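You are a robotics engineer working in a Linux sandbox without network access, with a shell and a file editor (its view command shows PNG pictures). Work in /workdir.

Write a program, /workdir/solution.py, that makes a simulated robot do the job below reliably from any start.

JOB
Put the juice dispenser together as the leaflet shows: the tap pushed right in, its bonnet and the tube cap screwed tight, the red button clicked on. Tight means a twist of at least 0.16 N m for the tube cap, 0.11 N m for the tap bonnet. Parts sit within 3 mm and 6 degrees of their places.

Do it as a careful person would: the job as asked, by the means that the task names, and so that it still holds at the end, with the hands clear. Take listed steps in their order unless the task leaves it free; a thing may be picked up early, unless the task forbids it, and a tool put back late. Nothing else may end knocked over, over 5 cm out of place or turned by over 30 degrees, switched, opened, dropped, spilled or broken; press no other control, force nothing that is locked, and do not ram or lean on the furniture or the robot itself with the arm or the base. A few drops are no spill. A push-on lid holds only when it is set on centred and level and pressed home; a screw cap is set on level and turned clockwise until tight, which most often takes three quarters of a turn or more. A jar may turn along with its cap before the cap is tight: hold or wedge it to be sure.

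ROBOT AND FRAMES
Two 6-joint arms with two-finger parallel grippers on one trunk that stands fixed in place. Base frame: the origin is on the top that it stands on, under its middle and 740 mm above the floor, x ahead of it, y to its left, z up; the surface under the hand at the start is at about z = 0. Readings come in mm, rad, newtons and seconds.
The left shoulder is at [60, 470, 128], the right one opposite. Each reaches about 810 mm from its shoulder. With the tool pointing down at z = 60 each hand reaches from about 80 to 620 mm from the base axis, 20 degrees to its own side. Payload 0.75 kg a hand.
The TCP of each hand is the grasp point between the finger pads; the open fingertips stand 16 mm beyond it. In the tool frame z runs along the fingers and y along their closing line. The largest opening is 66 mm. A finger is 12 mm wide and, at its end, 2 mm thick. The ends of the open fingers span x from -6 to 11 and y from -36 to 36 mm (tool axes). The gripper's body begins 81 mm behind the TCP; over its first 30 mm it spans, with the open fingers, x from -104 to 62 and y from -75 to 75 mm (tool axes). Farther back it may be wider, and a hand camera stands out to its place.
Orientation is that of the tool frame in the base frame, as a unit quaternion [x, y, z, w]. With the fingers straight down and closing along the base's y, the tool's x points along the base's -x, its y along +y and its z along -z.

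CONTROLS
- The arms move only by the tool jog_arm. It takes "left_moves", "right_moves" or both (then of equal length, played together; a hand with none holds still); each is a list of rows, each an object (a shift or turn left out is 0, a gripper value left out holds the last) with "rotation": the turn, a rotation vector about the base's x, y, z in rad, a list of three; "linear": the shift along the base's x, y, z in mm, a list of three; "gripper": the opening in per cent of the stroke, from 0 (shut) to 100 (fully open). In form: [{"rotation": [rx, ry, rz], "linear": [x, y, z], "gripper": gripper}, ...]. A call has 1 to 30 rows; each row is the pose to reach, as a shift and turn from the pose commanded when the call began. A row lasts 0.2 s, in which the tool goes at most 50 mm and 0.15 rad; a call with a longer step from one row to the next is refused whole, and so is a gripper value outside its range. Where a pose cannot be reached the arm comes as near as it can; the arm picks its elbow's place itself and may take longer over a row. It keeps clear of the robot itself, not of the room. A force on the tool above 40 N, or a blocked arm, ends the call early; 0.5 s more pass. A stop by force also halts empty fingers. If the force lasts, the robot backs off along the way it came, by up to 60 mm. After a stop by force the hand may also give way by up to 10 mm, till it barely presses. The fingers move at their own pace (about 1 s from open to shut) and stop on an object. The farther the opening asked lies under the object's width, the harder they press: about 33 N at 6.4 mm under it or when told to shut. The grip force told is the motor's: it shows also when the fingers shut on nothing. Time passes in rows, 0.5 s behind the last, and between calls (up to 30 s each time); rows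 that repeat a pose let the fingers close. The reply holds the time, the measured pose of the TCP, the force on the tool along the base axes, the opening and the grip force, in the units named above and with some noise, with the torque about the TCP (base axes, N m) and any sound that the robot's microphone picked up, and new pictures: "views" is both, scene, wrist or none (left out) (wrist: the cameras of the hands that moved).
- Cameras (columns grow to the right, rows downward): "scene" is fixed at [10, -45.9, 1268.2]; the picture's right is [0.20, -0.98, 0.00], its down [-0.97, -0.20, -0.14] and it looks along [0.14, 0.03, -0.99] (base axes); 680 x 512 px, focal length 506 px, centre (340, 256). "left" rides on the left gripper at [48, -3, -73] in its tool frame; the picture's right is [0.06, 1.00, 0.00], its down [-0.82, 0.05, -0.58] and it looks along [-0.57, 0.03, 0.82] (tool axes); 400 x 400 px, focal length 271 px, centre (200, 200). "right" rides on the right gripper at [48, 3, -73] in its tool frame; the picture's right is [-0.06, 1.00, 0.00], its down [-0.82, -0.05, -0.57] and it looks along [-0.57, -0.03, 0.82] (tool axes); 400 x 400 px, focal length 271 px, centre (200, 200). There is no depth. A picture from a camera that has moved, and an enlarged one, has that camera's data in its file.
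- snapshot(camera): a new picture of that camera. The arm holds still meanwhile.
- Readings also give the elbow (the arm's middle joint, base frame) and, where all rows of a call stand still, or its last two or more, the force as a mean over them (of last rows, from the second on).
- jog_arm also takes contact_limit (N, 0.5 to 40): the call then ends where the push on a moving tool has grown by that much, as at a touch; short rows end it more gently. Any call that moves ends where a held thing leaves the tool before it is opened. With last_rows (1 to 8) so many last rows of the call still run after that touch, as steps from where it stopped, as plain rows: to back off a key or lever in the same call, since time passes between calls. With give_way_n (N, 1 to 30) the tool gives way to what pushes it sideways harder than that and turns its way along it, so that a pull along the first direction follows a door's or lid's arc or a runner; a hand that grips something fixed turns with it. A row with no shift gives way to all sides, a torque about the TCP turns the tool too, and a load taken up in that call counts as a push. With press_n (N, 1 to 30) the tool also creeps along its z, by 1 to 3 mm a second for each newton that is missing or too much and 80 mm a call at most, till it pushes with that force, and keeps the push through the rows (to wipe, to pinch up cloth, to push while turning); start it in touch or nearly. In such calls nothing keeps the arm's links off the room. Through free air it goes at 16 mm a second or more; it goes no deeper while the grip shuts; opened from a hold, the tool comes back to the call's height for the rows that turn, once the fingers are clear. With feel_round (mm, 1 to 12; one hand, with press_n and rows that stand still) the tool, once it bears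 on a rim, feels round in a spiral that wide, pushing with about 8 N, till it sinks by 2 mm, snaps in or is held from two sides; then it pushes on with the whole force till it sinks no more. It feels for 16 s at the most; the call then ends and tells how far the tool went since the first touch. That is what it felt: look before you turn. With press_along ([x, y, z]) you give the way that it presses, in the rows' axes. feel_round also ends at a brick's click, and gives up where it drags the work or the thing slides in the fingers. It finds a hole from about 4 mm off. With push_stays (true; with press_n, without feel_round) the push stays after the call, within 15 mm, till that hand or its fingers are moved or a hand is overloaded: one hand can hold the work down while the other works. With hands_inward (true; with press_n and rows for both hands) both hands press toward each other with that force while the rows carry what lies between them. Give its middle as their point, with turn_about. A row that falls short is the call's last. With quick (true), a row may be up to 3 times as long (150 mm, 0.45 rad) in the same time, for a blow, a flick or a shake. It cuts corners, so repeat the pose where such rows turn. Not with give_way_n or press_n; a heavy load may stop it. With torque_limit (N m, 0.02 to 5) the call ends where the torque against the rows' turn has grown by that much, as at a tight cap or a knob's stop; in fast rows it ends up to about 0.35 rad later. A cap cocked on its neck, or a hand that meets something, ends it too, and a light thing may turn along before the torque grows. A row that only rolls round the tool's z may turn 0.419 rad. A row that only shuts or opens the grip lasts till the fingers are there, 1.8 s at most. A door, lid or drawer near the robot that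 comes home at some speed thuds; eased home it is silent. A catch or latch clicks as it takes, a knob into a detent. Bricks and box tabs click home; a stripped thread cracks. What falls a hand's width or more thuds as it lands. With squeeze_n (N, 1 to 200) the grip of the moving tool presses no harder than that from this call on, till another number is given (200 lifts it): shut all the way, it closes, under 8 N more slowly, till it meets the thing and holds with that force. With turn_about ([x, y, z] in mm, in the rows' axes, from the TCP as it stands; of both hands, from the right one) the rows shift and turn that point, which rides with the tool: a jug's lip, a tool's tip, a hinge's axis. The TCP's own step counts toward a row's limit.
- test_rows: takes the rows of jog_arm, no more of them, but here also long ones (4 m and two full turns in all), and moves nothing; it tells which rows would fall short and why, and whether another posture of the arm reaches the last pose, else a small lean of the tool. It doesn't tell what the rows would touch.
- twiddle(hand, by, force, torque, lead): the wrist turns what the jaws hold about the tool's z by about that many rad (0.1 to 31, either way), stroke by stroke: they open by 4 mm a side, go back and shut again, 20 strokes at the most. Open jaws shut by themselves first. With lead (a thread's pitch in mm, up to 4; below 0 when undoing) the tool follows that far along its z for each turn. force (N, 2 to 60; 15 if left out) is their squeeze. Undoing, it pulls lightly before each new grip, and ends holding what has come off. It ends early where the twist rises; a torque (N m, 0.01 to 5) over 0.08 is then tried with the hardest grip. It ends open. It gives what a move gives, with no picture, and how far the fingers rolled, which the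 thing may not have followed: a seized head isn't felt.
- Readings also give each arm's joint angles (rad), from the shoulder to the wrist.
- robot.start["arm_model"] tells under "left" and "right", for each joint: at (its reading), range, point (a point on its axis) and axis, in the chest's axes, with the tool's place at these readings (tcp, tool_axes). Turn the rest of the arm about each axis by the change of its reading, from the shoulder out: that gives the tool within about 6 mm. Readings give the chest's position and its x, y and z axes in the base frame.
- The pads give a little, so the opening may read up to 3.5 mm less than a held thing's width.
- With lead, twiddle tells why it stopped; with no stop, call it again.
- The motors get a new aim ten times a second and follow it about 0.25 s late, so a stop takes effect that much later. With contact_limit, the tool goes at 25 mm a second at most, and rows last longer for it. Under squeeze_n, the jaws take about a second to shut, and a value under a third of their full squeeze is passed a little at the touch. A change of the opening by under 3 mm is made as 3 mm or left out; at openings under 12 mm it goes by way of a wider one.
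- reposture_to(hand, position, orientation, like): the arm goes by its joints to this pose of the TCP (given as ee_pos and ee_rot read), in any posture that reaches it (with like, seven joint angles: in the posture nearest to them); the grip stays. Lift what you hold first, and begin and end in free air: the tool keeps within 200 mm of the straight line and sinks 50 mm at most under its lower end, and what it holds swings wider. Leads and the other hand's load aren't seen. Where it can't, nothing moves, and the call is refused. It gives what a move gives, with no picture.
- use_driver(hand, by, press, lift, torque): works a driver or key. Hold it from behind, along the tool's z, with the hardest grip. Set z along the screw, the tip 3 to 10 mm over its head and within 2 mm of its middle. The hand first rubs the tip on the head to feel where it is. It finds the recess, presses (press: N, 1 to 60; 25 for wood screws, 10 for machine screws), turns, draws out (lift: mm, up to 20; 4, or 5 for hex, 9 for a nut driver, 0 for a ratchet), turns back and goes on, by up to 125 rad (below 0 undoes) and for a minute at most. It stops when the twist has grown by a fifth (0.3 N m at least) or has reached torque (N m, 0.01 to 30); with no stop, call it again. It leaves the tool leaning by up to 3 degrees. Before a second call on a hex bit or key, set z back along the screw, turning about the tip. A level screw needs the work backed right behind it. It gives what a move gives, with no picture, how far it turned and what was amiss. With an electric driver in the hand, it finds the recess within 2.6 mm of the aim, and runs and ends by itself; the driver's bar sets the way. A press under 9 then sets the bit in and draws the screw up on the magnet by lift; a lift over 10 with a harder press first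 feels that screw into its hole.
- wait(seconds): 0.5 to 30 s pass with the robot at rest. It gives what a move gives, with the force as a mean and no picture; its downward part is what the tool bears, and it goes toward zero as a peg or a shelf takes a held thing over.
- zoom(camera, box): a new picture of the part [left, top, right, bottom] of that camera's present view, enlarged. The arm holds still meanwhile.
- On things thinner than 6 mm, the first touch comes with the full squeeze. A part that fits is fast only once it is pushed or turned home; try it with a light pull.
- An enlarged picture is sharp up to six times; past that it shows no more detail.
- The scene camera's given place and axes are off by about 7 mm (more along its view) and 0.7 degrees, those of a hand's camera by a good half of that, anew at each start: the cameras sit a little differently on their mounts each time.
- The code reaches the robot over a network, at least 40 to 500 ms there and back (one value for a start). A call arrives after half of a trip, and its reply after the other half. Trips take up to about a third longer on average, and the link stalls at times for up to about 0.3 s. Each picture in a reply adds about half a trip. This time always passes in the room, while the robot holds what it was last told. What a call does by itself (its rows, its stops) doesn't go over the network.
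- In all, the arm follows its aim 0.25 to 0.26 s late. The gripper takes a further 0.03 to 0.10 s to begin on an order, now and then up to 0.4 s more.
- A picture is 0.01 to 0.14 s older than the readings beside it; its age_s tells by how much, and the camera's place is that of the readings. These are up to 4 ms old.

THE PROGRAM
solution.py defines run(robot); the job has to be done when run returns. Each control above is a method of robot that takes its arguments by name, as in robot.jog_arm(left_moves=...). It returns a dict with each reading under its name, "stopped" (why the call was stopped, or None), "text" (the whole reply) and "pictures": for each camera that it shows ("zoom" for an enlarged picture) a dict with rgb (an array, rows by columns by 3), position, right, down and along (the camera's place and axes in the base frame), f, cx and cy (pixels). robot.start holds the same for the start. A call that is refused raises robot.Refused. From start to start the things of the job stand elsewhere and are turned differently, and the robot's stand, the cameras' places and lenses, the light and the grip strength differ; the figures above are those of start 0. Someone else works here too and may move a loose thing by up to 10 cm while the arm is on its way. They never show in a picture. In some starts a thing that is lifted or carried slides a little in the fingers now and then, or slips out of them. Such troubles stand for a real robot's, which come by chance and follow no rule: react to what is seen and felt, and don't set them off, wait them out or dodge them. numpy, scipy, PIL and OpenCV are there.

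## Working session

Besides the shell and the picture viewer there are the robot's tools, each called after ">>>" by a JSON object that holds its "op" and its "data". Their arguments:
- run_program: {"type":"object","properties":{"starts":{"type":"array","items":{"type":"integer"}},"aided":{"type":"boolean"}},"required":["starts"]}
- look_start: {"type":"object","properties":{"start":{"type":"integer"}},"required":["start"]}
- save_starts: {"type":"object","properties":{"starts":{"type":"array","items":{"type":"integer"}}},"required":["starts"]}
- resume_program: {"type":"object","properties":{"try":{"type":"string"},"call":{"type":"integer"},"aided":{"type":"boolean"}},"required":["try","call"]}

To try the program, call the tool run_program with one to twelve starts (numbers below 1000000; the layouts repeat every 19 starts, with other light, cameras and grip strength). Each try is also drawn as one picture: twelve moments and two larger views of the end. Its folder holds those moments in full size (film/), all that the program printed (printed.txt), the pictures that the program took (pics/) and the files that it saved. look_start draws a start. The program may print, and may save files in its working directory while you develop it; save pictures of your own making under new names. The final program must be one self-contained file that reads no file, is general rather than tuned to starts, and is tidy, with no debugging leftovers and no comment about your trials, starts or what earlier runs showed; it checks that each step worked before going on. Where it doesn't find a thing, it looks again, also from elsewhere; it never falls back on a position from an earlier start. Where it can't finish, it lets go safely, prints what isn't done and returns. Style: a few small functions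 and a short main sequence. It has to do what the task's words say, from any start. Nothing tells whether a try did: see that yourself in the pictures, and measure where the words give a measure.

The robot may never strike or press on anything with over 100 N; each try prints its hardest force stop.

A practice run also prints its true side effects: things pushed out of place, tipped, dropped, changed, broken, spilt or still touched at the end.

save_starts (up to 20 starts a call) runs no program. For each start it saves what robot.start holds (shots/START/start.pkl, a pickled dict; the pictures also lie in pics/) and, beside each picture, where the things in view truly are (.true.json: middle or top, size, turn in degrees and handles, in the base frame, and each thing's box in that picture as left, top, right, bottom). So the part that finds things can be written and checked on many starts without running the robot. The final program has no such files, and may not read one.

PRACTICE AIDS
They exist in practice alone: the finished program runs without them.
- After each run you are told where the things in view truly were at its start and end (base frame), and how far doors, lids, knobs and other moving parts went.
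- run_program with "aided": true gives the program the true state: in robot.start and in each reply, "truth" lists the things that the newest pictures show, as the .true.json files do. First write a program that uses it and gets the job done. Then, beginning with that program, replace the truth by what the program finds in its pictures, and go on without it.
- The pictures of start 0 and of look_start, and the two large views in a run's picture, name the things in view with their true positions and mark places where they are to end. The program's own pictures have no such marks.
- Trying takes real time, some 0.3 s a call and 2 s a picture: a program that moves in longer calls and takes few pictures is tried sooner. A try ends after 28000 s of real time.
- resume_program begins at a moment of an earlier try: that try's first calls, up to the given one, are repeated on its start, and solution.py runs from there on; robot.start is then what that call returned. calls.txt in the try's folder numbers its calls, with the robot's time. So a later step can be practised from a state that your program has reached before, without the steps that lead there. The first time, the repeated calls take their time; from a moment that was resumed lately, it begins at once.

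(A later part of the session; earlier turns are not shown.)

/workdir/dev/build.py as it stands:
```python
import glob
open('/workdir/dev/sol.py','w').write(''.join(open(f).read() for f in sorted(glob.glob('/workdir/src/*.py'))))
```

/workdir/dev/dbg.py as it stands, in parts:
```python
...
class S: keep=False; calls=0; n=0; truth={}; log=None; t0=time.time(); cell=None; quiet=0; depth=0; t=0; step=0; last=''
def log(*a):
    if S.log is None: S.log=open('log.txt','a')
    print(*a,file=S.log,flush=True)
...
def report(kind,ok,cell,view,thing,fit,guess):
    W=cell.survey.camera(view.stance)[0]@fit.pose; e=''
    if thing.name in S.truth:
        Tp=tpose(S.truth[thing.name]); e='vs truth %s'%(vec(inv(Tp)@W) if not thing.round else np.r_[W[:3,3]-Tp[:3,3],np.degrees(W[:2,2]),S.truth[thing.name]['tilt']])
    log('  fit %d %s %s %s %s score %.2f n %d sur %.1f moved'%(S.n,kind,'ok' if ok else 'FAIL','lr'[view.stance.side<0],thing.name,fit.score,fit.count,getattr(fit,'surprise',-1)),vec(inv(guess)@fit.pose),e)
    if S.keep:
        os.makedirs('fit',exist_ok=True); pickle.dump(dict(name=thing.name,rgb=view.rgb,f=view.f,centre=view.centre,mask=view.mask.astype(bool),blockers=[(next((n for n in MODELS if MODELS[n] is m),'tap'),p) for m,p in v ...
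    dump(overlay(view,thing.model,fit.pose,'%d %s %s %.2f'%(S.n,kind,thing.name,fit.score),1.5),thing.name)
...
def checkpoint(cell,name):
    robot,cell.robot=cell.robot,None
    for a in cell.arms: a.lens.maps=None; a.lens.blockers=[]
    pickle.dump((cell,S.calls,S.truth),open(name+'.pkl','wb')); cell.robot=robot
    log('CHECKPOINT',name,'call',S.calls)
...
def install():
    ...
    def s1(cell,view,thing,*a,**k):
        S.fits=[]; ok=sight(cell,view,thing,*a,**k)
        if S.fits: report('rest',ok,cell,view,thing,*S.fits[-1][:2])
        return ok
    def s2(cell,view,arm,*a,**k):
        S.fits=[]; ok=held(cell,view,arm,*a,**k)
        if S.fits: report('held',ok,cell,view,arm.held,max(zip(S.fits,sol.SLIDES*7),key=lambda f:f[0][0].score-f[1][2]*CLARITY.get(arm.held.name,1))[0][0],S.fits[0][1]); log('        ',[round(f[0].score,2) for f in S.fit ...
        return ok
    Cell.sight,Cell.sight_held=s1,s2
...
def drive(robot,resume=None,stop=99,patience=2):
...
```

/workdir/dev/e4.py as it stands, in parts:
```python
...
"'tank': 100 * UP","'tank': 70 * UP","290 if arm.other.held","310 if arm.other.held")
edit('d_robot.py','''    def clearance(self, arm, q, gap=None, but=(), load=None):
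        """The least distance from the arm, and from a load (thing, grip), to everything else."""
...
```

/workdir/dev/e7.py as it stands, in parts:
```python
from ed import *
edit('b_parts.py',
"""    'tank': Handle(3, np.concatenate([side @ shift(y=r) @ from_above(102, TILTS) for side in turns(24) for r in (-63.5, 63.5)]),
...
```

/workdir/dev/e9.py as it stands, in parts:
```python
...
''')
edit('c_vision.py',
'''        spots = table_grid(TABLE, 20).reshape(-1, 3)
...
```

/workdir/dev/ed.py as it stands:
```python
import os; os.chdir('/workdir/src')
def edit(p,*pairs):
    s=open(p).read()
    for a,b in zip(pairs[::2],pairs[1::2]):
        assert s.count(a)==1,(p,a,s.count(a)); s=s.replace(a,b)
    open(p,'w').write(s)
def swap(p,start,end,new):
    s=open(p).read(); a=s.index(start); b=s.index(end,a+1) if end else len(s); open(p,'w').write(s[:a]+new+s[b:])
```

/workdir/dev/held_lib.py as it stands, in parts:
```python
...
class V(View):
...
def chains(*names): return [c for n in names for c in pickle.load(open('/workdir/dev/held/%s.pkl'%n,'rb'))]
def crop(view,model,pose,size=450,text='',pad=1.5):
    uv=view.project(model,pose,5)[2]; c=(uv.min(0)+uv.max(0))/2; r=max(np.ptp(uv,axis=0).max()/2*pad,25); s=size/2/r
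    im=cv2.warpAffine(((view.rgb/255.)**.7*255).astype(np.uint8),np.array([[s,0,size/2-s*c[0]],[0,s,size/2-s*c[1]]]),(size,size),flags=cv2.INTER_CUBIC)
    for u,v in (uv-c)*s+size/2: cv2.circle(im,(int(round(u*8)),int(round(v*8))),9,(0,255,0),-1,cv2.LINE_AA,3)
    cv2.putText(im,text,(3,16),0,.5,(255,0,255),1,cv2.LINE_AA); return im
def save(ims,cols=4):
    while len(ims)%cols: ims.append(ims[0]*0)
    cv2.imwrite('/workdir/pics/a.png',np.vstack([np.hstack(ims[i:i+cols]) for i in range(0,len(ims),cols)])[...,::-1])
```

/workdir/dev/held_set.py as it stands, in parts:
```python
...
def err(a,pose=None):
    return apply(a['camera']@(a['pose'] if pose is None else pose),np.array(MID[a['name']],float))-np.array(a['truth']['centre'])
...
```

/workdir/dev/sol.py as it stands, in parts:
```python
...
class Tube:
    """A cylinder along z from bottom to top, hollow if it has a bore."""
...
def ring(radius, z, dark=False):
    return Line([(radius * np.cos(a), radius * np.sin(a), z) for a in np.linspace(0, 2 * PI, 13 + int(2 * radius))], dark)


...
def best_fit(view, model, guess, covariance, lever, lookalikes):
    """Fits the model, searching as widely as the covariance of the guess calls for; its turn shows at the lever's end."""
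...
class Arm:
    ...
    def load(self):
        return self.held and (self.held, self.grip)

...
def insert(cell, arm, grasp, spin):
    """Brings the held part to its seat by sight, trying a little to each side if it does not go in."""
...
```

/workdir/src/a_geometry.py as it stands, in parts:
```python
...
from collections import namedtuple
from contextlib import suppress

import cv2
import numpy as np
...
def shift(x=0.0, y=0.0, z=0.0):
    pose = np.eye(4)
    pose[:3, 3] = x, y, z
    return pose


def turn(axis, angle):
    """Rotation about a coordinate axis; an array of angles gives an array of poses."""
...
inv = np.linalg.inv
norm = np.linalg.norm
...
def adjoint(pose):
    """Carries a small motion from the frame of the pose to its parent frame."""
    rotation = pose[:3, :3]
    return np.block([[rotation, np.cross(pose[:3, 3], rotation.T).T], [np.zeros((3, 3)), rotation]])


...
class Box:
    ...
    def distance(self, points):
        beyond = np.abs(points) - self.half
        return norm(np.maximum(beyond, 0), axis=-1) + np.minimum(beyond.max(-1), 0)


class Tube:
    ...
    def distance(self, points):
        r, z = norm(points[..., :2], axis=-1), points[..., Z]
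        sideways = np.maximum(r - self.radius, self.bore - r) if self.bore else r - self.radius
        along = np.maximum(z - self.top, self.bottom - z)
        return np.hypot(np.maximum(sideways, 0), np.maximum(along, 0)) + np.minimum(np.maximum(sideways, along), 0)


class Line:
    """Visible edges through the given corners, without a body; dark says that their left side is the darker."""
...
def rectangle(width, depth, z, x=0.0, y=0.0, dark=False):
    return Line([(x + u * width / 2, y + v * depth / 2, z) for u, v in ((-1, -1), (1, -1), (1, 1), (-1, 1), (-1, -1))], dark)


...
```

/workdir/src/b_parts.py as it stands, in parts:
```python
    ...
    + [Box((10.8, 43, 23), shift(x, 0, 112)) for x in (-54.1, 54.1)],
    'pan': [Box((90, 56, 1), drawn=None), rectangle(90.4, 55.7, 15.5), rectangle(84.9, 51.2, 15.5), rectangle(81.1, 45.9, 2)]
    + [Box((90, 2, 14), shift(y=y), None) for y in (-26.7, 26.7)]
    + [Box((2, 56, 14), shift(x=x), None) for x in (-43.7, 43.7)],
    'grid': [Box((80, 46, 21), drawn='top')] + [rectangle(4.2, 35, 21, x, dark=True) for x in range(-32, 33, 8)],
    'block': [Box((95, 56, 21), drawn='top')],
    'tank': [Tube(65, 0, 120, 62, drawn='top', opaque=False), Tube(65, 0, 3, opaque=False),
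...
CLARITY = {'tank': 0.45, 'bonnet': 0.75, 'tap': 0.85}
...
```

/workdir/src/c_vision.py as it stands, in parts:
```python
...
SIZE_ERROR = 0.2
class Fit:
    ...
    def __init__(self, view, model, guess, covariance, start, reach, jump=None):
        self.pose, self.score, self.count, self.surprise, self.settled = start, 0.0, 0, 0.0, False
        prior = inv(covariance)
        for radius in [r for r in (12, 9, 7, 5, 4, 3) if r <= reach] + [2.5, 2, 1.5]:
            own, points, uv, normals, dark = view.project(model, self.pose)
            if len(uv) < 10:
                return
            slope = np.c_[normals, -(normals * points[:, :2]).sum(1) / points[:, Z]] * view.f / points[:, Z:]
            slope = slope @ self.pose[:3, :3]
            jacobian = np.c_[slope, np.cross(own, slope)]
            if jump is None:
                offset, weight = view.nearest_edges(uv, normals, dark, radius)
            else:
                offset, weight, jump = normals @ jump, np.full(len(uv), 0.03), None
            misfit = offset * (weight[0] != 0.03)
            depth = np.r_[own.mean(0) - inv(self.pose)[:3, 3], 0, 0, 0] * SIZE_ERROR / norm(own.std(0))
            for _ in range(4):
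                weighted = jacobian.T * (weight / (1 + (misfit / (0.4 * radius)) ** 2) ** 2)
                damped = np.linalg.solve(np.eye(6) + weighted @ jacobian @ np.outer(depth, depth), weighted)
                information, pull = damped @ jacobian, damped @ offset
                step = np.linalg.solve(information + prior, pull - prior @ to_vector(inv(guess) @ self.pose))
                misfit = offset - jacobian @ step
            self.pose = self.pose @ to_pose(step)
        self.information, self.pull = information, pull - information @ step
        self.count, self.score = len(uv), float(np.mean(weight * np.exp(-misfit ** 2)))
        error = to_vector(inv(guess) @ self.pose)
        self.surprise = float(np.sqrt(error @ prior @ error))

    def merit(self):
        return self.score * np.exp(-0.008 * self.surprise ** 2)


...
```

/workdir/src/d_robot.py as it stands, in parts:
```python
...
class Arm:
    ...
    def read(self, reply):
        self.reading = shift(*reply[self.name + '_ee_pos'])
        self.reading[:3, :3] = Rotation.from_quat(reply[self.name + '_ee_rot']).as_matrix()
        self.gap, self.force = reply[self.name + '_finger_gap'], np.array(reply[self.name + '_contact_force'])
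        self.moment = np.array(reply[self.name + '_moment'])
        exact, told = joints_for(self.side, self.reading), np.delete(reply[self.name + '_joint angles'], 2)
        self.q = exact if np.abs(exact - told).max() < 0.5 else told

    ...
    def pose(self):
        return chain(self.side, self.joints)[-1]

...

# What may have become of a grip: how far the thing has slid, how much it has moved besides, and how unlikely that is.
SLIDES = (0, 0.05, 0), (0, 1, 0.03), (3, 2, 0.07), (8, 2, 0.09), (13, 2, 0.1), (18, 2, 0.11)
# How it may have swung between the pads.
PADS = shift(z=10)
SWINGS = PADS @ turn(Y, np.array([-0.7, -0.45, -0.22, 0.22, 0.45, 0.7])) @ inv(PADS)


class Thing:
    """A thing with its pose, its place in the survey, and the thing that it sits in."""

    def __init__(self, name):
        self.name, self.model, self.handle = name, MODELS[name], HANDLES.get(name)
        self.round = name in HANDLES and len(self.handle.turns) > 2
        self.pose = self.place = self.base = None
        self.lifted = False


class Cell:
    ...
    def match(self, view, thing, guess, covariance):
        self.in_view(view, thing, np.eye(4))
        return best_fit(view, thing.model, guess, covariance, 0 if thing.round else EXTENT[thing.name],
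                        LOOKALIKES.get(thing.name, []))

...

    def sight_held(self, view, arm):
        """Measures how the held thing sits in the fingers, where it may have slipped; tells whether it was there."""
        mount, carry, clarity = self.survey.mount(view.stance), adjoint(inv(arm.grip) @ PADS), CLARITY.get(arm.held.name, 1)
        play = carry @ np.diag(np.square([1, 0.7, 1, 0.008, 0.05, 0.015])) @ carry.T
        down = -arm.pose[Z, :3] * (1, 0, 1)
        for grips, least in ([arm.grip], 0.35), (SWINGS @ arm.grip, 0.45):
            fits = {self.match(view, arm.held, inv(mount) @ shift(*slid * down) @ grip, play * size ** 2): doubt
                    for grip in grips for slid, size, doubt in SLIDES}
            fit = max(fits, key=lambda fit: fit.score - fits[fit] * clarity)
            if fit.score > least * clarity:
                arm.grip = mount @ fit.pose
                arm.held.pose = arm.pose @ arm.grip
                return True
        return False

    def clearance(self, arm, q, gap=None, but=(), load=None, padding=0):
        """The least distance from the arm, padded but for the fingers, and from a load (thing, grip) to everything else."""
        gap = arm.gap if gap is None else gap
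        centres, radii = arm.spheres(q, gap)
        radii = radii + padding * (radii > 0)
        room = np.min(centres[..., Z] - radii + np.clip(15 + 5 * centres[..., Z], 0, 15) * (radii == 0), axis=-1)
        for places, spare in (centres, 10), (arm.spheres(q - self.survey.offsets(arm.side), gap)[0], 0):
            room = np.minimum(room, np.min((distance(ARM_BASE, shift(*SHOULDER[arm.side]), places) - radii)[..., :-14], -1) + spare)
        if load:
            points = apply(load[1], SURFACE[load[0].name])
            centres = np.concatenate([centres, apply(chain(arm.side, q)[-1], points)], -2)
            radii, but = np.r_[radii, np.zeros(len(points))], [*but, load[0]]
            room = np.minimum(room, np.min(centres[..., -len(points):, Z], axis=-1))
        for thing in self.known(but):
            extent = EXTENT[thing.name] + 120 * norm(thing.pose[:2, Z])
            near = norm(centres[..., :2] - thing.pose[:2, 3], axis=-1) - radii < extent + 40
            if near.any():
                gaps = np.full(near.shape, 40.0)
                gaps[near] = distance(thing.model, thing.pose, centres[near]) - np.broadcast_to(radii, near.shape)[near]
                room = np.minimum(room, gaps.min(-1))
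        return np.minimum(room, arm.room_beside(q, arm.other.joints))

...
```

```bash
cd /workdir/dev; export OMP_NUM_THREADS=1 OPENBLAS_NUM_THREADS=1; cat > /tmp/e3.py <<'EOF'
from ed import *
edit('b_parts.py','rectangle(90.4, 55.7, 15.5), rectangle(84.9, 51.2, 15.5), rectangle(81.1, 45.9, 2)','rectangle(88.6, 55, 15.5), rectangle(79.6, 46, 2.5)',
"for x in range(-32, 33, 8)],","for x in range(-32, 33, 8)]\n    + 2 * [Line([(x, -23, 21), (x, 23, 21)]) for x in (-40, 40)],")
edit('d_robot.py','SLIDES = (0, 0.05, 0), (0, 1, 0.03), (3, 2, 0.07), (8, 2, 0.09), (13, 2, 0.1), (18, 2, 0.11)',
'SLIDES = (0, 0.05, 0), (0, 1, 0.02), (3, 2, 0.09), (8, 2, 0.13), (14, 2, 0.16)')
swap('d_robot.py','    def sight_held','    def clearance','''    def sight_held(self, view, arm):
        """Measures how the held thing sits in the fingers, where it may have slipped; tells whether it was there."""
        thing, mount, carry = arm.held, self.survey.mount(view.stance), adjoint(inv(arm.grip) @ PADS)
        down, clarity = -arm.pose[Z, :3] * (1, 0, 1), CLARITY.get(thing.name, 1)
        tips = np.array([(x, side * arm.gap / 2, 13) for x in (-3, 3, 9) for side in (-1, 1)])
        for grips, least in ([arm.grip], 0.38), (SWINGS @ arm.grip, 0.45):
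            fits = {}
            for grip, (slid, size, doubt) in product(grips, SLIDES):
                grip, play = shift(*slid * down) @ grip, carry * np.minimum(size, (2, 1, 2, 1, 2, 1)) * GRIP_PLAY
                if not slid or distance(thing.model, grip, tips).min() < 1.5:
                    fits[self.match(view, thing, inv(mount) @ grip, play @ play.T)] = doubt
            fit = max(fits, key=lambda fit: fit.merit() - fits[fit] * clarity)
            if fit.merit() > least * clarity:
                arm.grip = mount @ fit.pose
                thing.pose = arm.pose @ arm.grip
                return True
        return False

''')
edit('d_robot.py','# How it may have swung','GRIP_PLAY = np.array([1, 0.8, 1, 0.008, 0.05, 0.015])\n# How it may have swung')
edit('a_geometry.py','from contextlib import suppress\n','from contextlib import suppress\nfrom itertools import product\n')
edit('c_vision.py',"* SIZE_ERROR / norm(own.std(0))","* SIZE_ERROR * view.f / norm(uv.std(0)) / points[:, Z].mean()")
EOF
PYTHONPATH=. python3 /tmp/e3.py; python3 build.py; time timeout 550 python3 held_eval.py plunger,bonnet,button,cap 0,0 5,0 9,0 0,0.25
```

```text
plunger  slide 0 swing 0.00 n 31 fail 0  h med 0.8 p90 1.5 max 2.5 | z med -1.6 sd 1.1 max 3.6 | tilt 0.6 
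bonnet   slide 0 swing 0.00 n 28 fail 0  h med 0.8 p90 1.5 max 2.2 | z med -1.3 sd 0.9 max 3.2 | tilt 2.0 
button   slide 0 swing 0.00 n 27 fail 0  h med 0.7 p90 1.2 max 6.2 | z med -1.2 sd 0.9 max 3.0 | tilt 0.7 078/82:150 080/103:179
cap      slide 0 swing 0.00 n 27 fail 0  h med 0.8 p90 1.2 max 1.6 | z med -0.7 sd 0.5 max 1.7 | tilt 0.7 
plunger  slide 5 swing 0.00 n 31 fail 3  h med 0.9 p90 1.3 max 1.7 | z med -1.2 sd 2.4 max 5.6 | tilt 0.7 080/108:145 085/110:108 100/221:141
bonnet   slide 5 swing 0.00 n 28 fail 0  h med 0.7 p90 1.6 max 1.8 | z med -0.8 sd 1.7 max 4.8 | tilt 1.8 
button   slide 5 swing 0.00 n 27 fail 0  h med 0.5 p90 1.3 max 6.5 | z med -0.1 sd 0.9 max 2.1 | tilt 0.5 078/82:150 080/103:179
cap      slide 5 swing 0.00 n 27 fail 0  h med 0.7 p90 1.3 max 1.5 | z med -0.3 sd 0.6 max 1.8 | tilt 1.2 
plunger  slide 9 swing 0.00 n 31 fail 1  h med 0.8 p90 1.7 max 3.4 | z med -1.1 sd 2.0 max 5.3 | tilt 0.6 075/81:168 080/108:145 100/224:197 100/228:144
bonnet   slide 9 swing 0.00 n 28 fail 0  h med 0.8 p90 1.5 max 2.3 | z med -0.8 sd 0.9 max 2.8 | tilt 1.9 
button   slide 9 swing 0.00 n 27 fail 0  h med 0.6 p90 1.2 max 6.4 | z med -0.5 sd 0.8 max 2.0 | tilt 0.6 078/82:150 080/103:179
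cap      slide 9 swing 0.00 n 27 fail 0  h med 0.8 p90 1.2 max 1.7 | z med -0.4 sd 0.5 max 1.4 | tilt 0.9 
plunger  slide 0 swing 0.25 n 31 fail 3  h med 5.2 p90 7.1 max 10.5 | z med -2.0 sd 2.2 max 9.0 | tilt 10.2 075/81:168 075/87:102 077/80:124 078/78:99 078/82:109 080/102:118 080/
bonnet   slide 0 swing 0.25 n 28 fail 0  h med 0.8 p90 2.0 max 3.2 | z med -1.5 sd 0.9 max 3.5 | tilt 2.9 078/82:123
button   slide 0 swing 0.25 n 27 fail 0  h med 0.7 p90 1.3 max 6.1 | z med -1.4 sd 0.9 max 3.0 | tilt 1.7 078/82:150 080/103:179
cap      slide 0 swing 0.25 n 27 fail 0  h med 1.0 p90 1.4 max 1.9 | z med -0.4 sd 0.5 max 1.4 | tilt 9.1 
real	5m38.764s
user	10m51.474s
sys	0m10.205s
```

```bash
cd /workdir/dev; PYTHONPATH=.:$PYTHONPATH python3 - <<'EOF'
from held_lib import *
ims=[]
m=[Tube(6.1, 4, 24, drawn='top'), Tube(4, 0, 4), Tube(3.5, 24, 49.4), ring(2.8, 50.2)]
for c in chains('plunger'):
    g=c[0]['guess']; ray=g[:3,3]/norm(g[:3,3]); ang=np.degrees(np.arccos(-ray@g[:3,2]))
    print(c[0]['id'],round(ang),end='; ')
    if ang>25:
      for a in c[:2]:
        v=V(a); carry=adjoint(inv(a['mount']@g)@PADS)
        f=best_fit(v,m,g,carry@np.diag(np.square([1,.7,.5,.008,.06,.03]))@carry.T,0,[])
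        ims.append(crop(v,m,f.pose,text='%s %.2f n%d'%(a['id'],f.score,f.count),pad=1.2))
save(ims[:12])
EOF
```

```text
075_start81:165 9; 075_start87:99 10; 077_start80:121 8; 078_start78:96 2; 078_start82:106 10; 080_start102:115 1; 080_start103:127 3; 080_start105:146 57; 080_start108:142 24; 085_start109:118 5; 085_start110:105 9; 085_start111:142 2; 085_start112:155 9; 086_start113:126 9; 086_start114:104 2; 086_start115:118 8; 086_start117:126 2; 100_start220:166 8; 100_start221:138 4; 100_start222:120 6; 100_start223:109 6; 100_start224:194 10; 100_start225:110 4; 100_start226:154 8; 100_start227:132 10; 100_start227:153 68; 100_start227:164 67; 100_start227:201 57; 100_start228:141 3; 100_start229:116 10; 100_start231:103 4; 100_start232:148 8; 
```

View /workdir/pics/a.png

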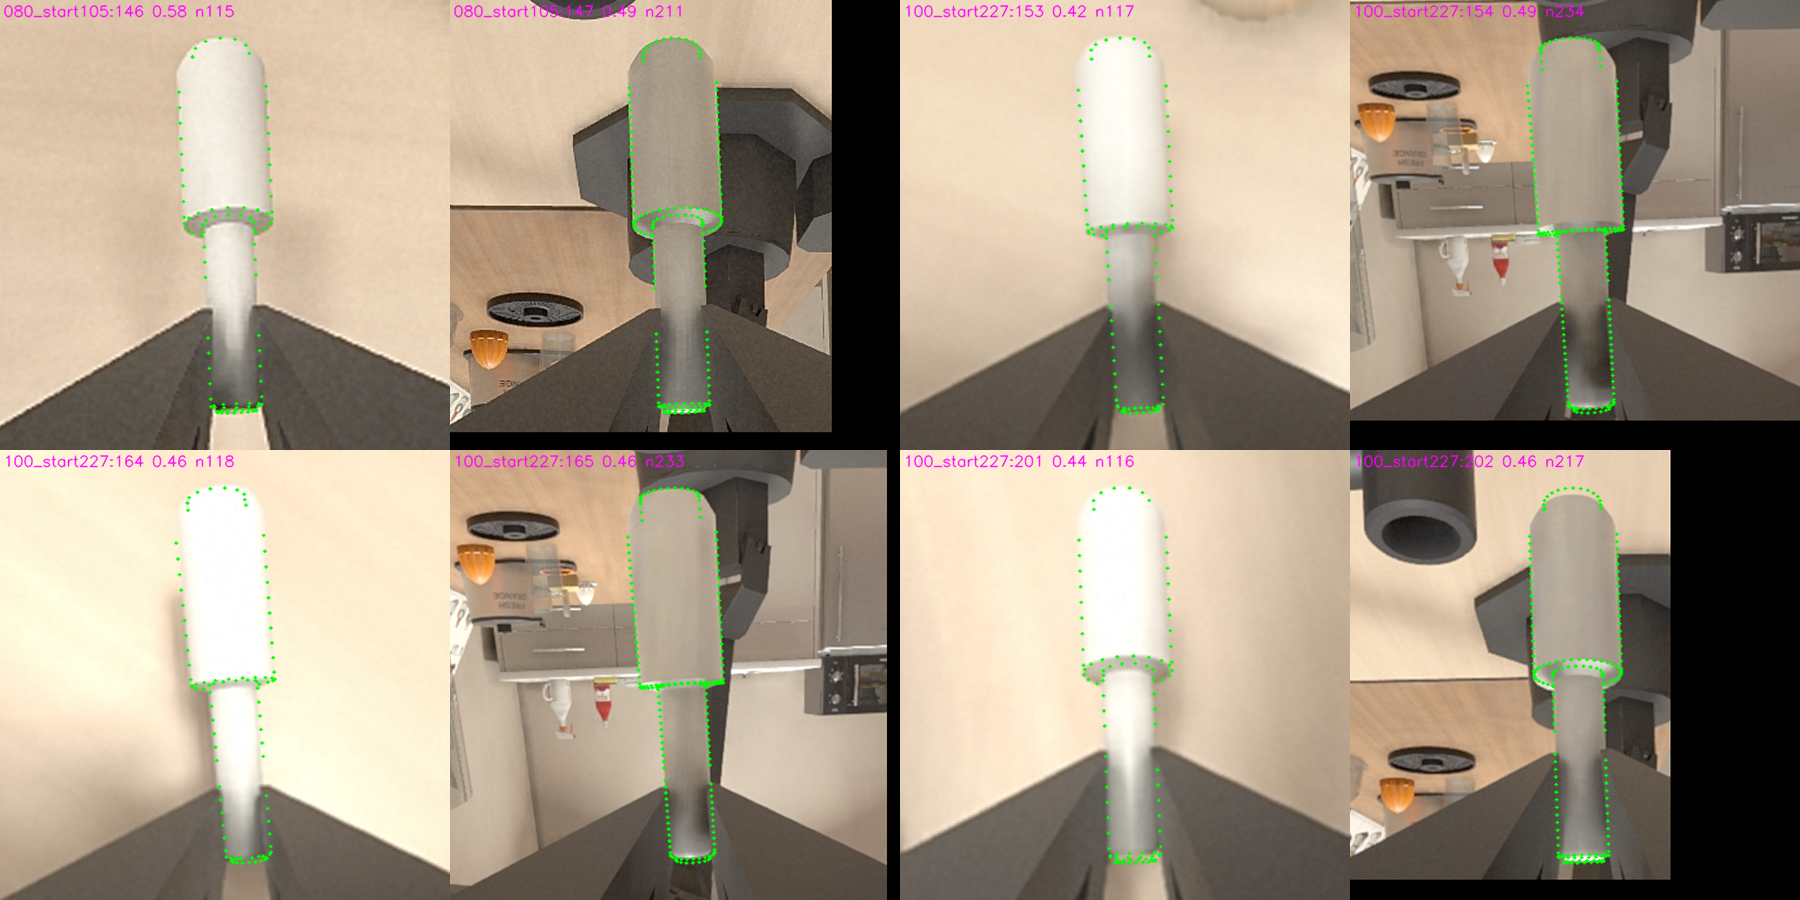

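```bash
cd /workdir/dev; export OMP_NUM_THREADS=1 OPENBLAS_NUM_THREADS=1; cat > /tmp/h6.py <<'EOF'
from held_lib import *
from multiprocessing import Pool
name='plunger'; cv2.setNumThreads(1)
D=[];R=[]
for c in chains(name):
    for a in c[:3]:
        g=c[0]['guess']; carry=adjoint(inv(a['mount']@g)@PADS); side=np.degrees(np.arccos(-g[:3,3]@g[:3,2]/norm(g[:3,3])))>20
        D.append((V(a),g,carry@np.diag(np.square([1,.8,.3,.02,.04,.02]))@carry.T,carry@np.diag(np.square([3,.7,5,.008,.03,.015]))@carry.T,side))
for f in sorted(glob.glob('/workdir/runs/08[056]*/fit/p*_plunger.pkl')+glob.glob('/workdir/runs/100*/fit/p*_plunger.pkl')):
    a=pickle.load(open(f,'rb'))
    if a['held'] or not a['truth'] or norm(err(a))>8: continue
    a.update(gap=-4,mount=np.eye(4)); R.append((a,V(a),a['truth']['tilt']>45))
R=[r for k,r in enumerate(R) if r[2] or k%4==0]
def ev(m):
    m=eval(m); out=[]
    for v,g,cov,free,side in D:
        f=best_fit(v,m,g,cov,0,[]); f2=Fit(v,m,f.pose,free,f.pose,4)
        out.append((side,f.score,norm(f2.pose[:3,3])-norm(g[:3,3])))
    o=np.array(out); s=o[:,0]>0
    r=np.array([(l,Fit(v,m,a['guess'],a['cov'],a['pose'],5).score) for a,v,l in R]); l=r[:,0]>0
    return 'top %.3f depth %.1f | side %.3f min %.2f depth %.1f | rest %.3f p5 %.2f lying %.3f'%(o[~s,1].mean(),np.median(o[~s,2]),o[s,1].mean(),o[s,1].min(),np.median(o[s,2]),r[~l,1].mean(),np.percentile(r[~l,1],5),r[l,1].mean())
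M=sys.argv[1:]
with Pool(2) as p:
    for m,r in zip(M,p.map(ev,M)): print(m,'\n   ',r)
EOF
time PYTHONPATH=.:$PYTHONPATH python3 /tmp/h6.py '[Tube(6.1, 0, 24), Tube(3.5, 24, 49.4), ring(2.8, 50.2)]' '[Tube(6.1, 4, 24), ring(4.2,0), Tube(3.5, 24, 49.4), ring(2.8, 50.2)]' '[Tube(6, 4, 24), ring(4.2,0), Tube(3.5, 24, 49.2), ring(2.7, 50)]' '[Tube(6.2, 3, 24), ring(4.2,0), Tube(3.5, 24, 49.2), ring(2.7, 50)]' '[Tube(6.1, 4, 23.5), ring(4,0), Tube(3.5, 23.5, 49.2), ring(2.7, 50)]' '[Tube(6.1, 4, 24), ring(4,0), Tube(3.4, 24, 49.2), ring(2.7, 50)]'
```

```text
[Tube(6.1, 0, 24), Tube(3.5, 24, 49.4), ring(2.8, 50.2)] 
    top 0.639 depth 0.3 | side 0.488 min 0.39 depth 0.1 | rest 0.627 p5 0.46 lying 0.512
[Tube(6.1, 4, 24), ring(4.2,0), Tube(3.5, 24, 49.4), ring(2.8, 50.2)] 
    top 0.634 depth 0.3 | side 0.478 min 0.37 depth -1.5 | rest 0.628 p5 0.46 lying 0.476
[Tube(6, 4, 24), ring(4.2,0), Tube(3.5, 24, 49.2), ring(2.7, 50)] 
    top 0.586 depth -0.0 | side 0.454 min 0.34 depth -1.5 | rest 0.623 p5 0.44 lying 0.477
[Tube(6.2, 3, 24), ring(4.2,0), Tube(3.5, 24, 49.2), ring(2.7, 50)] 
    top 0.603 depth 0.0 | side 0.508 min 0.36 depth -1.0 | rest 0.629 p5 0.44 lying 0.485
[Tube(6.1, 4, 23.5), ring(4,0), Tube(3.5, 23.5, 49.2), ring(2.7, 50)] 
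    top 0.585 depth -0.0 | side 0.460 min 0.35 depth -1.4 | rest 0.624 p5 0.41 lying 0.459
[Tube(6.1, 4, 24), ring(4,0), Tube(3.4, 24, 49.2), ring(2.7, 50)] 
    top 0.558 depth -0.4 | side 0.481 min 0.35 depth -1.3 | rest 0.588 p5 0.40 lying 0.471
real	0m49.037s
user	1m32.677s
sys	0m2.134s
```

```bash
cd /workdir/dev; export OMP_NUM_THREADS=1 OPENBLAS_NUM_THREADS=1; cat > /tmp/e4.py <<'EOF'
from ed import *
swap('d_robot.py','# What may have become of a grip','class Thing','''PADS = shift(z=10)
GRIP_PLAY = np.array([1, 0.8, 1, 0.008, 0.05, 0.015])
# What may have become of a grip: how far the thing has slid and swung, how much it has moved besides, and how unlikely that is.
SLIGHT_SLIPS = [(0, 0, 0.05, 0), (0, 0, 1, 0.02), (3, 0, 2, 0.09), (8, 0, 2, 0.13), (14, 0, 2, 0.16),
                (0, 0.22, 1.3, 0.08), (0, -0.22, 1.3, 0.08)]
GROSS_SLIPS = [(slid, side * swung, 2, slid / 100) for slid in (0, 5, 11) for swung in (0.22, 0.45, 0.7) for side in (-1, 1)]


''')
swap('d_robot.py','        for grips, least in','            fit = max(fits','''        for slips, least in (SLIGHT_SLIPS, 0.35), (GROSS_SLIPS, 0.43):
            fits = {}
            for slid, swung, size, doubt in slips:
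                grip = shift(*slid * down) @ PADS @ turn(Y, swung) @ inv(PADS) @ arm.grip
                play = carry * np.minimum(size, (2, 1, 2, 1, 2, 1)) * GRIP_PLAY
                if not slid or distance(thing.model, grip, tips).min() < 1.5:
                    fits[self.match(view, thing, inv(mount) @ grip, play @ play.T)] = doubt
''')
edit('a_geometry.py','from itertools import product\n','')
EOF
PYTHONPATH=. python3 /tmp/e4.py; python3 build.py
python3 - <<'EOF'
s=open('/workdir/dev/dbg.py').read()
a=s.index("        S.fits=[]; ok=held("); b=s.index("        return ok",a)
s=s[:a]+"""        S.fits=[]; ok=held(cell,view,arm,*a,**k)
        if S.fits: report('held',ok,cell,view,arm.held,min(S.fits,key=lambda f:np.abs(cell.survey.mount(view.stance)@f[0].pose-arm.grip).max() if ok else -f[0].merit())[0],S.fits[0][1]); log('        ',[round(float(f[0].merit()),2) for f in S.fits])
"""+s[b:]
open('/workdir/dev/dbg.py','w').write(s)
EOF
(python3 held_eval.py plunger,bonnet,cap 0,0 0,0.25; python3 held_eval.py pan,grid 0,0 4,0;  python3 held_eval.py block,tube,lid 0,0 6,0; python3 held_eval.py tap,tank 0,0 ) > /tmp/held.txt 2>&1 &
cat > ../solution.py <<'EOF'
import sys; sys.path.insert(0,'/workdir/dev')
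from dbg import *
def run(robot):
    drive(robot,resume='100_start232/ck13',patience=3)
EOF
sed -i 's/a.lens.maps=None; a.lens.blockers=\[\]/a.lens.maps=None; a.lens.blockers=[]/' dbg.py; ./lg 100_start228 "=== STEP 1" "> recover" all | grep -v "follow err" | cut -c1-250 | head -40
```

```text
=== STEP 1 fit the drip grid #210 t433
> withdraw left #210 t433
> fit grid #210 t433
-> fetch grid #210 t433
--> pick left grid #210 t433
 . #211 t438 jog_ l 15 g66 [278.2 357.5 90.7] F [1. 0. 3.] M [0.1, 0.12, -0.14] gap 66.0 lead 430 
 . #212 snapshot left
 fit 39 rest ok l grid score 0.83 n 366 sur 0.4 moved [0.6 -0.9 0. 0. -0.1 0. ] vs truth [-0.7 -0.5 0. 0. -0.1 -0.6]
 . #213 t440 jog_ l 4 [280.7 354. 65.5] F [-5. 1. 22.] M [0.17, -1.94, 0.04] gap 66.0 lead 27 
 . #214 t441 jog_ l 1 [281.9 353.7 64.9] F [-3. -1. 8.] M [0.08, -1.18, 0.04] gap 66.0 lead 4 
 !! #214 STOP: stopped in row 1 (left hand): the force on the tool passed its limit at 46 N (the readings are from after the stop); the commanded pose is now the measured one | stopped in row 1 (left 
XXXX pick raised: stopped in row 1 (left hand): the force on the tool passed its limit at 46 N (the readings are from after the stop); the commanded pose is now the measured one ['pick', 'seize', 'set
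```

>>> {"op": "resume_program", "data": {"try": "100_start232", "call": 1421, "aided": true}}

```text
start 232: the program ran to its end; ended at 3200 s after 196 calls; force stops 0; side effects: none; picture: runs/101_start232/film.png
truly, at the start (base frame, mm): dispenser stand middle [368.0, -1.0, 74.0], turned -88.0 degrees; drip pan middle [385.0, 202.0, 8.0], turned 166.0 degrees; drip grid middle [227.0, 157.0, 11.0], turned 66.0 degrees; cooling block middle [277.0, 345.0, 11.0], turned -179.0 degrees; juice tank middle [602.0, 241.0, 60.0], turned 60.0 degrees; tap body middle [175.0, -41.0, 12.0], turned -152.0 degrees; valve plunger middle [221.0, -271.0, 35.0], turned -77.0 degrees; ice tube middle [456.0, -172.0, 60.0], turned -8.0 degrees; tank lid middle [398.0, -418.0, 24.0], turned 69.0 degrees; tap bonnet middle [331.0, -133.0, 8.0], turned 47.0 degrees; tap button middle [165.0, -341.0, 8.0], turned 96.0 degrees; tube cap middle [338.0, -248.0, 8.0], turned 111.0 degrees; tap holder middle [234.0, -232.0, 14.0], turned -77.0 degrees; leaflet middle [629.0, -280.0, 133.0], turned -90.0 degrees
truly, at the end (base frame, mm): dispenser stand middle [207.0, 62.0, 74.0], turned -91.0 degrees; drip pan middle [129.0, 61.0, 14.0], turned -90.0 degrees; drip grid middle [130.0, 62.0, 21.0], turned 90.0 degrees; cooling block middle [252.0, 62.0, 123.0], turned 90.0 degrees; juice tank middle [240.0, 60.0, 195.0], turned -91.0 degrees; tap body middle [151.0, 62.0, 150.0], turned -91.0 degrees; ice tube middle [251.0, 61.0, 199.0], turned -42.0 degrees; tank lid middle [251.0, 60.0, 272.0], turned 30.0 degrees; tap bonnet middle [129.0, 63.0, 174.0], turned 40.0 degrees; tap button middle [127.0, 63.0, 196.0], turned -24.0 degrees; tube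 cap middle [251.0, 61.0, 255.0], turned 45.0 degrees
tap: the tap does not stay right in and straight
```

```bash
cd /workdir/dev; cat /tmp/held.txt | cut -c1-190; ./lg 101_start232 "=== STEP 13" "=== STEP 14" | grep -E "misfit|TRUTH|push_home|XXXX|recover|right_tube" | cut -c1-150; ./lg 101_start232 "> push_home" "> recover" all | grep -v "follow err" | grep -E "jog_ l [1-7] |settle|push_home|TRUTH" | cut -c1-130 | head -90
```

```text
plunger  slide 0 swing 0.00 n 31 fail 0  h med 0.8 p90 1.6 max 3.1 | z med -1.6 sd 1.1 max 3.6 | tilt 0.9 100/227:135
bonnet   slide 0 swing 0.00 n 28 fail 0  h med 0.8 p90 1.8 max 2.2 | z med -1.3 sd 0.9 max 3.2 | tilt 2.0 
cap      slide 0 swing 0.00 n 27 fail 0  h med 0.8 p90 1.2 max 1.6 | z med -0.7 sd 0.5 max 1.7 | tilt 0.7 
plunger  slide 0 swing 0.25 n 31 fail 0  h med 0.9 p90 3.4 max 11.9 | z med -1.7 sd 1.0 max 3.7 | tilt 2.2 075/81:168 075/87:102 100/226:157 100/227:167
bonnet   slide 0 swing 0.25 n 28 fail 0  h med 0.8 p90 2.0 max 2.3 | z med -1.2 sd 0.9 max 3.1 | tilt 2.3 
cap      slide 0 swing 0.25 n 27 fail 0  h med 0.7 p90 1.1 max 1.6 | z med -0.7 sd 0.5 max 1.5 | tilt 2.3 
pan      slide 0 swing 0.00 n 42 fail 0  h med 0.8 p90 1.8 max 4.1 | z med -1.2 sd 1.3 max 4.4 | tilt 0.6 075/76:17
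grid     slide 0 swing 0.00 n 44 fail 0  h med 0.8 p90 1.5 max 2.3 | z med -0.7 sd 0.6 max 2.4 | tilt 0.4 
pan      slide 4 swing 0.00 n 42 fail 0  h med 0.9 p90 1.6 max 4.0 | z med -1.1 sd 1.3 max 4.1 | tilt 0.7 075/76:17 077/80:17
grid     slide 4 swing 0.00 n 44 fail 0  h med 0.7 p90 1.4 max 2.0 | z med -0.5 sd 0.6 max 2.0 | tilt 0.5 
block    slide 0 swing 0.00 n 36 fail 0  h med 0.6 p90 1.4 max 2.1 | z med -0.7 sd 0.4 max 1.5 | tilt 0.4 
tube     slide 0 swing 0.00 n 27 fail 0  h med 1.1 p90 1.8 max 2.4 | z med 0.3 sd 1.0 max 2.7 | tilt 0.5 
lid      slide 0 swing 0.00 n 20 fail 0  h med 1.0 p90 1.6 max 1.7 | z med -0.5 sd 0.4 max 1.5 | tilt 0.3 
block    slide 6 swing 0.00 n 36 fail 0  h med 0.5 p90 1.2 max 2.0 | z med -0.6 sd 0.4 max 1.5 | tilt 0.4 
tube     slide 6 swing 0.00 n 27 fail 0  h med 1.0 p90 1.8 max 2.0 | z med 0.9 sd 2.2 max 7.6 | tilt 0.5 080/105:210 080/108:201 086/113:197 086/117:197
lid      slide 6 swing 0.00 n 20 fail 0  h med 1.0 p90 1.6 max 1.8 | z med -0.4 sd 0.4 max 1.4 | tilt 0.3 
tap      slide 0 swing 0.00 n 86 fail 0  h med 0.7 p90 1.5 max 3.0 | z med -0.2 sd 0.8 max 3.9 | tilt 0.4 075/76:133
tank     slide 0 swing 0.00 n 57 fail 0  h med 0.8 p90 1.3 max 6.0 | z med -0.4 sd 2.3 max 15.0 | tilt 0.3 077/78:76 077/88:178 077/88:180
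 misfit [0.3 1.7 2.1 2.1]
 TRUTH tap [149.0, 67.0, 150.0] yaw -93.0 tilt 2 [121.0, 179.0] in seat [-0.3 -0.9 -1.2 0. 0. -0. ]
> push_home tap #1429 t2804
 misfit [0.1 2.4 1.5 1.5]
 TRUTH tap [150.0, 63.0, 150.0] yaw -91.0 tilt 2 [121.0, 179.0] in seat [0.6 -1.8 -1.2 0. 0. 0. ]
> push_home tap #1461 t2856
 misfit [0.2 1. 1.4 1.6]
 TRUTH tap [151.0, 64.0, 150.0] yaw -91.0 tilt 2 [121.0, 179.0] in seat [0.6 -0.8 -1.2 0. 0. 0. ]
> push_home tap #1498 t2922
> recover #1529 t2969
-> right_tube tube #1543 t3006
 misfit [0.4 0.6 2. 2.2]
 TRUTH tap [152.0, 63.0, 150.0] yaw -91.0 tilt 2 [121.0, 179.0] in seat [0.6 -0.8 -1.2 0. 0. 0. ]
> push_home tap #1429 t2804
 . #1432 t2812 jog_ l 1 [128.2 67.2 227.6] F [2. -9. 3.] M [0.17, 0.02, 0.0] gap 46.1 lead 28 
 . settle 1 [-1.1 -0.2 -2.3 -0.1 -0.8 -0.5]
 . #1434 t2816 jog_ l 1 [126.9 66.4 185.8] F [1. -1. 3.] M [0.19, 0.1, 0.01] gap 46.1 lead 15 
 . settle 1 [0.3 0.6 -0.5 -0.1 -0.5 0.1]
 . #1435 t2817 jog_ l 1 g0 [126.8 66.8 184.4] F [-0. -2. 4.] M [0.02, 0.0, 0.0] gap 32.0 lead 12 
 . #1436 t2818 jog_ l 1 [126.6 65.1 182.9] F [-3. 8. 0.] M [-0.15, -0.12, 0.04] gap 32.0 lead 14 
 . #1437 t2819 jog_ l 1 [128.6 62.1 182.7] F [-2. 8. 0.] M [-0.11, -0.1, 0.11] gap 32.0 lead 13 
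 . #1438 t2820 jog_ l 1 [129.4 61.5 183.4] F [-4. 7. -1.] M [-0.16, -0.04, 0.07] gap 32.0 lead 13 
 . #1439 t2821 jog_ l 1 [130. 61.4 183.6] F [-5. 8. 0.] M [-0.1, -0.04, 0.08] gap 32.0 lead 15 
 . #1440 t2822 jog_ l 1 [130.5 61.2 185. ] F [-4. 9. -2.] M [-0.16, -0.06, 0.14] gap 32.0 lead 15 
 . #1441 t2823 jog_ l 1 [130.9 60.1 185.2] F [-6. 9. -0.] M [-0.12, -0.02, 0.15] gap 32.0 lead 17 
 . #1442 t2824 jog_ l 1 [131.1 59.5 185.1] F [-7. 10. -1.] M [-0.15, -0.03, 0.15] gap 31.7 lead 18 
 . #1443 t2825 jog_ l 1 [131.2 59.4 185.2] F [-8. 9. -0.] M [-0.02, 0.01, 0.18] gap 31.7 lead 20 
 . #1444 t2826 jog_ l 1 [131.3 59.3 185.2] F [-8. 7. 1.] M [0.28, 0.03, 0.17] gap 31.7 lead 22 
 . #1445 t2827 jog_ l 1 [131.3 59.3 185.2] F [-9. 8. 1.] M [0.29, 0.05, 0.16] gap 31.7 lead 24 
 . #1446 t2828 jog_ l 1 [131.3 59.2 185.2] F [-11. 10. -0.] M [0.03, 0.06, 0.19] gap 31.7 lead 26 
 . #1447 t2830 jog_ l 5 [130.8 59.4 185.7] F [-1. 5. -5.] M [-0.19, -0.12, 0.01] gap 31.7 lead 28 
 . #1448 t2831 jog_ l 1 [131.1 59.3 185.8] F [0. 0. -1.] M [0.11, 0.12, 0.01] gap 31.3 lead 17 
 . #1449 t2832 jog_ l 1 [130.8 58.4 184.4] F [0. -7. 2.] M [0.16, 0.09, 0.03] gap 31.3 lead 18 
 . #1450 t2833 jog_ l 1 [130.7 58.5 184.3] F [0. -8. 1.] M [0.02, 0.05, 0.02] gap 31.3 lead 18 
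 . #1451 t2834 jog_ l 1 [130.7 60.5 183.9] F [2. -10. 2.] M [0.11, 0.06, -0.04] gap 31.0 lead 19 
 . settle 4 [0.7 -0. 1.4 -0.3 -0.3 1. ]
 . #1452 t2835 jog_ l 1 [130. 61.1 184.5] F [-1. 5. -3.] M [-0.16, -0.09, -0.04] gap 31.0 lead 19 
 . #1453 t2836 jog_ l 1 g46 [129.5 61.1 184.9] F [-1. 3. -2.] M [0.0, 0.04, -0.02] gap 46.1 lead 16 
 . #1454 t2838 jog_ l 5 [128.1 61. 230.3] F [-2. 8. -4.] M [-0.21, 0.01, 0.02] gap 46.1 lead 30 
 . #1455 t2840 jog_ l 3 g66 [122. 70.1 293.9] F [0. -0. -5.] M [-0.15, -0.1, 0.0] gap 65.9 lead 50 
 . #1458 t2851 jog_ l 7 g66 [218.8 67.1 319.3] F [-0. 2. 0.] M [0.21, 0.01, 0.0] gap 65.9 lead 22 
 TRUTH tap [150.0, 63.0, 150.0] yaw -91.0 tilt 2 [121.0, 179.0] in seat [0.6 -1.8 -1.2 0. 0. 0. ]
> push_home tap #1461 t2856
 . #1465 t2871 jog_ l 1 [131. 59.4 230.9] F [1. -2. 3.] M [0.13, 0.05, -0.04] gap 46.1 lead 19 
 . #1466 t2872 jog_ l 1 [128.2 60.5 222.4] F [0. -6. 3.] M [0.16, 0.11, -0.02] gap 46.1 lead 21 
 . settle 2 [0.3 1.5 3.2 0. -0.1 -0.5]
 . #1467 t2874 jog_ l 7 [126.9 61.7 189.5] F [1. -8. 1.] M [0.12, 0.09, 0.0] gap 46.1 lead 50 
 . #1468 t2875 jog_ l 1 [127.4 61.6 187.4] F [1. -8. 1.] M [0.16, 0.06, 0.02] gap 46.1 lead 23 
 . #1469 t2876 jog_ l 1 [129.2 62.1 187.3] F [2. -7. 2.] M [0.04, 0.05, 0.03] gap 46.1 lead 20 
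 . settle 2 [-0.7 -0. -1.7 0.1 -0.1 -0.2]
 . #1470 t2878 jog_ l 1 g0 [129.4 62.2 186.8] F [1. -4. 1.] M [-0.03, 0.01, 0.06] gap 32.0 lead 19 
 . #1471 t2879 jog_ l 1 [129.8 62.5 187.2] F [-2. -2. 1.] M [-0.06, -0.03, 0.09] gap 32.0 lead 19 
 . #1472 t2880 jog_ l 1 [130.6 62.4 186.9] F [-2. 4. 1.] M [-0.15, -0.09, 0.06] gap 32.0 lead 19 
 . #1473 t2881 jog_ l 1 [131.4 62.6 187. ] F [-4. 5. 1.] M [-0.09, -0.03, 0.09] gap 32.0 lead 19 
 . #1474 t2882 jog_ l 1 [132.1 61.7 188.8] F [-6. 8. 0.] M [-0.15, -0.03, 0.11] gap 32.0 lead 18 
 . #1475 t2883 jog_ l 1 [132.2 61.7 188.9] F [-6. 6. -0.] M [0.08, -0.01, 0.13] gap 32.0 lead 19 
 . #1476 t2884 jog_ l 1 [132.4 61.3 188.9] F [-6. 3. 2.] M [0.25, 0.02, 0.14] gap 32.0 lead 19 
 . #1477 t2884 jog_ l 1 [132.9 60.3 188.3] F [-7. 4. 3.] M [0.26, -0.02, 0.15] gap 32.0 lead 20 
 . #1478 t2886 jog_ l 1 [132.8 60. 188.2] F [-8. 3. 4.] M [0.31, -0.01, 0.18] gap 32.0 lead 22 
 . #1479 t2886 jog_ l 1 [133. 59.2 188. ] F [-9. 2. 7.] M [0.3, 0.05, 0.09] gap 32.0 lead 23 
 . #1480 t2888 jog_ l 1 [133.1 58.2 187.2] F [-9. -1. 10.] M [0.31, 0.02, 0.06] gap 32.0 lead 25 
 . #1481 t2888 jog_ l 1 [133.1 58.1 187.2] F [-10. 1. 9.] M [0.14, -0.03, 0.0] gap 32.0 lead 27 
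 . #1482 t2890 jog_ l 1 [133.2 58.1 187.2] F [-11. 5. 6.] M [-0.04, 0.08, -0.04] gap 32.0 lead 30 
 . #1483 t2890 jog_ l 1 [133.2 58.8 187.2] F [-12. 6. 6.] M [-0.07, 0.0, -0.05] gap 32.0 lead 32 
 . #1484 t2893 jog_ l 7 [133.5 59.9 187.2] F [-0. 2. -1.] M [0.02, -0.11, 0.02] gap 32.0 lead 34 
 . #1485 t2894 jog_ l 1 [133.1 60.3 187.1] F [-0. 3. -2.] M [-0.14, 0.03, -0.08] gap 32.0 lead 18 
 . #1486 t2895 jog_ l 1 [132.7 60.3 186.9] F [-1. 4. -4.] M [-0.16, 0.05, -0.11] gap 32.0 lead 17 
 . #1487 t2896 jog_ l 1 [132.6 60.7 187. ] F [-1. 5. -3.] M [-0.1, 0.03, -0.08] gap 32.0 lead 15 
 . #1488 t2897 jog_ l 1 [132.6 60.6 187. ] F [-1. -0. 0.] M [0.17, 0.08, -0.13] gap 32.0 lead 15 
 . settle 4 [1.4 0.1 -1.4 0.5 -0.3 0.7]
 . #1489 t2898 jog_ l 1 [132.4 61.4 187.3] F [0. 4. -3.] M [-0.22, -0.08, -0.12] gap 32.0 lead 13 
 . #1490 t2899 jog_ l 1 g46 [131.8 61.2 187.3] F [0. 2. -1.] M [-0.07, 0.04, 0.02] gap 46.1 lead 18 
 . #1491 t2901 jog_ l 5 [131.1 62.5 233.5] F [-2. 6. -4.] M [-0.21, -0.02, -0.03] gap 46.1 lead 29 
 . #1492 t2903 jog_ l 3 g66 [125.1 74.6 293.3] F [-0. -1. -4.] M [-0.19, -0.08, 0.01] gap 65.9 lead 47 
 TRUTH tap [151.0, 64.0, 150.0] yaw -91.0 tilt 2 [121.0, 179.0] in seat [0.6 -0.8 -1.2 0. 0. 0. ]
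> push_home tap #1498 t2922
 . #1502 t2938 jog_ l 1 [129. 60.4 231.7] F [0. -2. 3.] M [0.18, 0.04, -0.01] gap 46.1 lead 18 
 . #1503 t2939 jog_ l 1 [129.9 62.3 221.9] F [0. -4. 3.] M [0.16, 0.04, 0.0] gap 46.1 lead 20 
 . settle 2 [-0.7 0.7 3.4 -0.3 -0.9 -0.5]
 . #1504 t2942 jog_ l 7 [131.3 62.5 190.5] F [2. -9. 2.] M [0.17, 0.1, 0.0] gap 46.1 lead 47 
 . #1505 t2943 jog_ l 1 [130.7 62.8 185.1] F [2. -8. 2.] M [0.15, 0.05, 0.01] gap 46.1 lead 24 
 . #1506 t2944 jog_ l 1 [129.5 62.8 184.7] F [2. -8. 4.] M [0.19, 0.1, -0.02] gap 46.1 lead 20 
 . settle 2 [-0.2 0.2 0.6 0.1 -0.3 -0.3]
 . #1507 t2945 jog_ l 1 g0 [129.4 63. 184.7] F [1. -1. 0.] M [-0.21, 0.09, 0.0] gap 32.0 lead 20 
 . #1508 t2946 jog_ l 1 [129.4 63.2 184.8] F [-2. 2. -0.] M [-0.2, -0.02, -0.02] gap 32.0 lead 20 
 . #1509 t2947 jog_ l 1 [130.5 63.1 185.9] F [-3. 4. 1.] M [-0.15, -0.01, 0.01] gap 32.0 lead 19 
 . #1510 t2948 jog_ l 1 [131.8 62. 188.5] F [-4. 8. -5.] M [-0.19, -0.04, 0.05] gap 32.0 lead 17 
 . #1511 t2949 jog_ l 1 [131.9 62. 188.5] F [-3. 3. -2.] M [0.2, -0.01, 0.1] gap 32.0 lead 17 
 . #1512 t2950 jog_ l 1 [132.1 61.4 188.1] F [-5. 2. 0.] M [0.25, -0.08, 0.18] gap 32.0 lead 17 
 . #1513 t2951 jog_ l 1 [132. 60.8 187.4] F [-6. 4. 1.] M [0.3, -0.02, 0.17] gap 32.0 lead 19 
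 . #1514 t2952 jog_ l 1 [132.1 60.7 187.2] F [-7. 4. 1.] M [0.28, -0.04, 0.12] gap 32.0 lead 20 
 . #1515 t2953 jog_ l 1 [132.1 60.6 186.7] F [-8. 5. 4.] M [0.26, -0.03, 0.14] gap 32.0 lead 21 
 . #1516 t2954 jog_ l 1 [131.9 59.3 186.6] F [-8. 2. 4.] M [0.3, 0.01, 0.18] gap 32.0 lead 24 
 . #1517 t2955 jog_ l 1 [131.9 58.8 185.9] F [-10. 7. 2.] M [0.18, -0.04, 0.13] gap 32.0 lead 26 
 . #1518 t2956 jog_ l 1 [131.9 58.7 185.9] F [-11. 5. 2.] M [0.09, -0.08, 0.11] gap 32.0 lead 28 
 . #1519 t2957 jog_ l 1 [132. 58.7 185.9] F [-11. 2. 3.] M [0.1, 0.03, 0.12] gap 32.0 lead 30 
 . #1520 t2959 jog_ l 6 [132.2 59. 185.9] F [-0. 1. -1.] M [-0.15, -0.13, -0.07] gap 32.0 lead 33 
 . #1521 t2960 jog_ l 1 [131.8 59.2 185.8] F [0. -1. -1.] M [-0.21, 0.05, -0.08] gap 32.0 lead 17 
 . #1522 t2961 jog_ l 1 [131.1 61.2 185.7] F [-1. 1. -2.] M [-0.22, 0.02, -0.14] gap 32.0 lead 16 
 . #1523 t2962 jog_ l 1 [131.1 61.2 185.7] F [-1. 3. -3.] M [-0.23, -0.03, -0.18] gap 32.0 lead 16 
 . #1524 t2963 jog_ l 1 [131.1 61.2 185.7] F [-2. 2. -2.] M [-0.07, -0.04, -0.18] gap 32.0 lead 16 
 . #1525 t2964 jog_ l 1 [131.1 61.1 185.7] F [-2. 5. -3.] M [-0.16, 0.0, -0.25] gap 32.0 lead 15 
 . #1526 t2965 jog_ l 1 [131.2 60.8 185.8] F [-3. 7. -2.] M [-0.1, -0.04, -0.12] gap 32.0 lead 15 
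```

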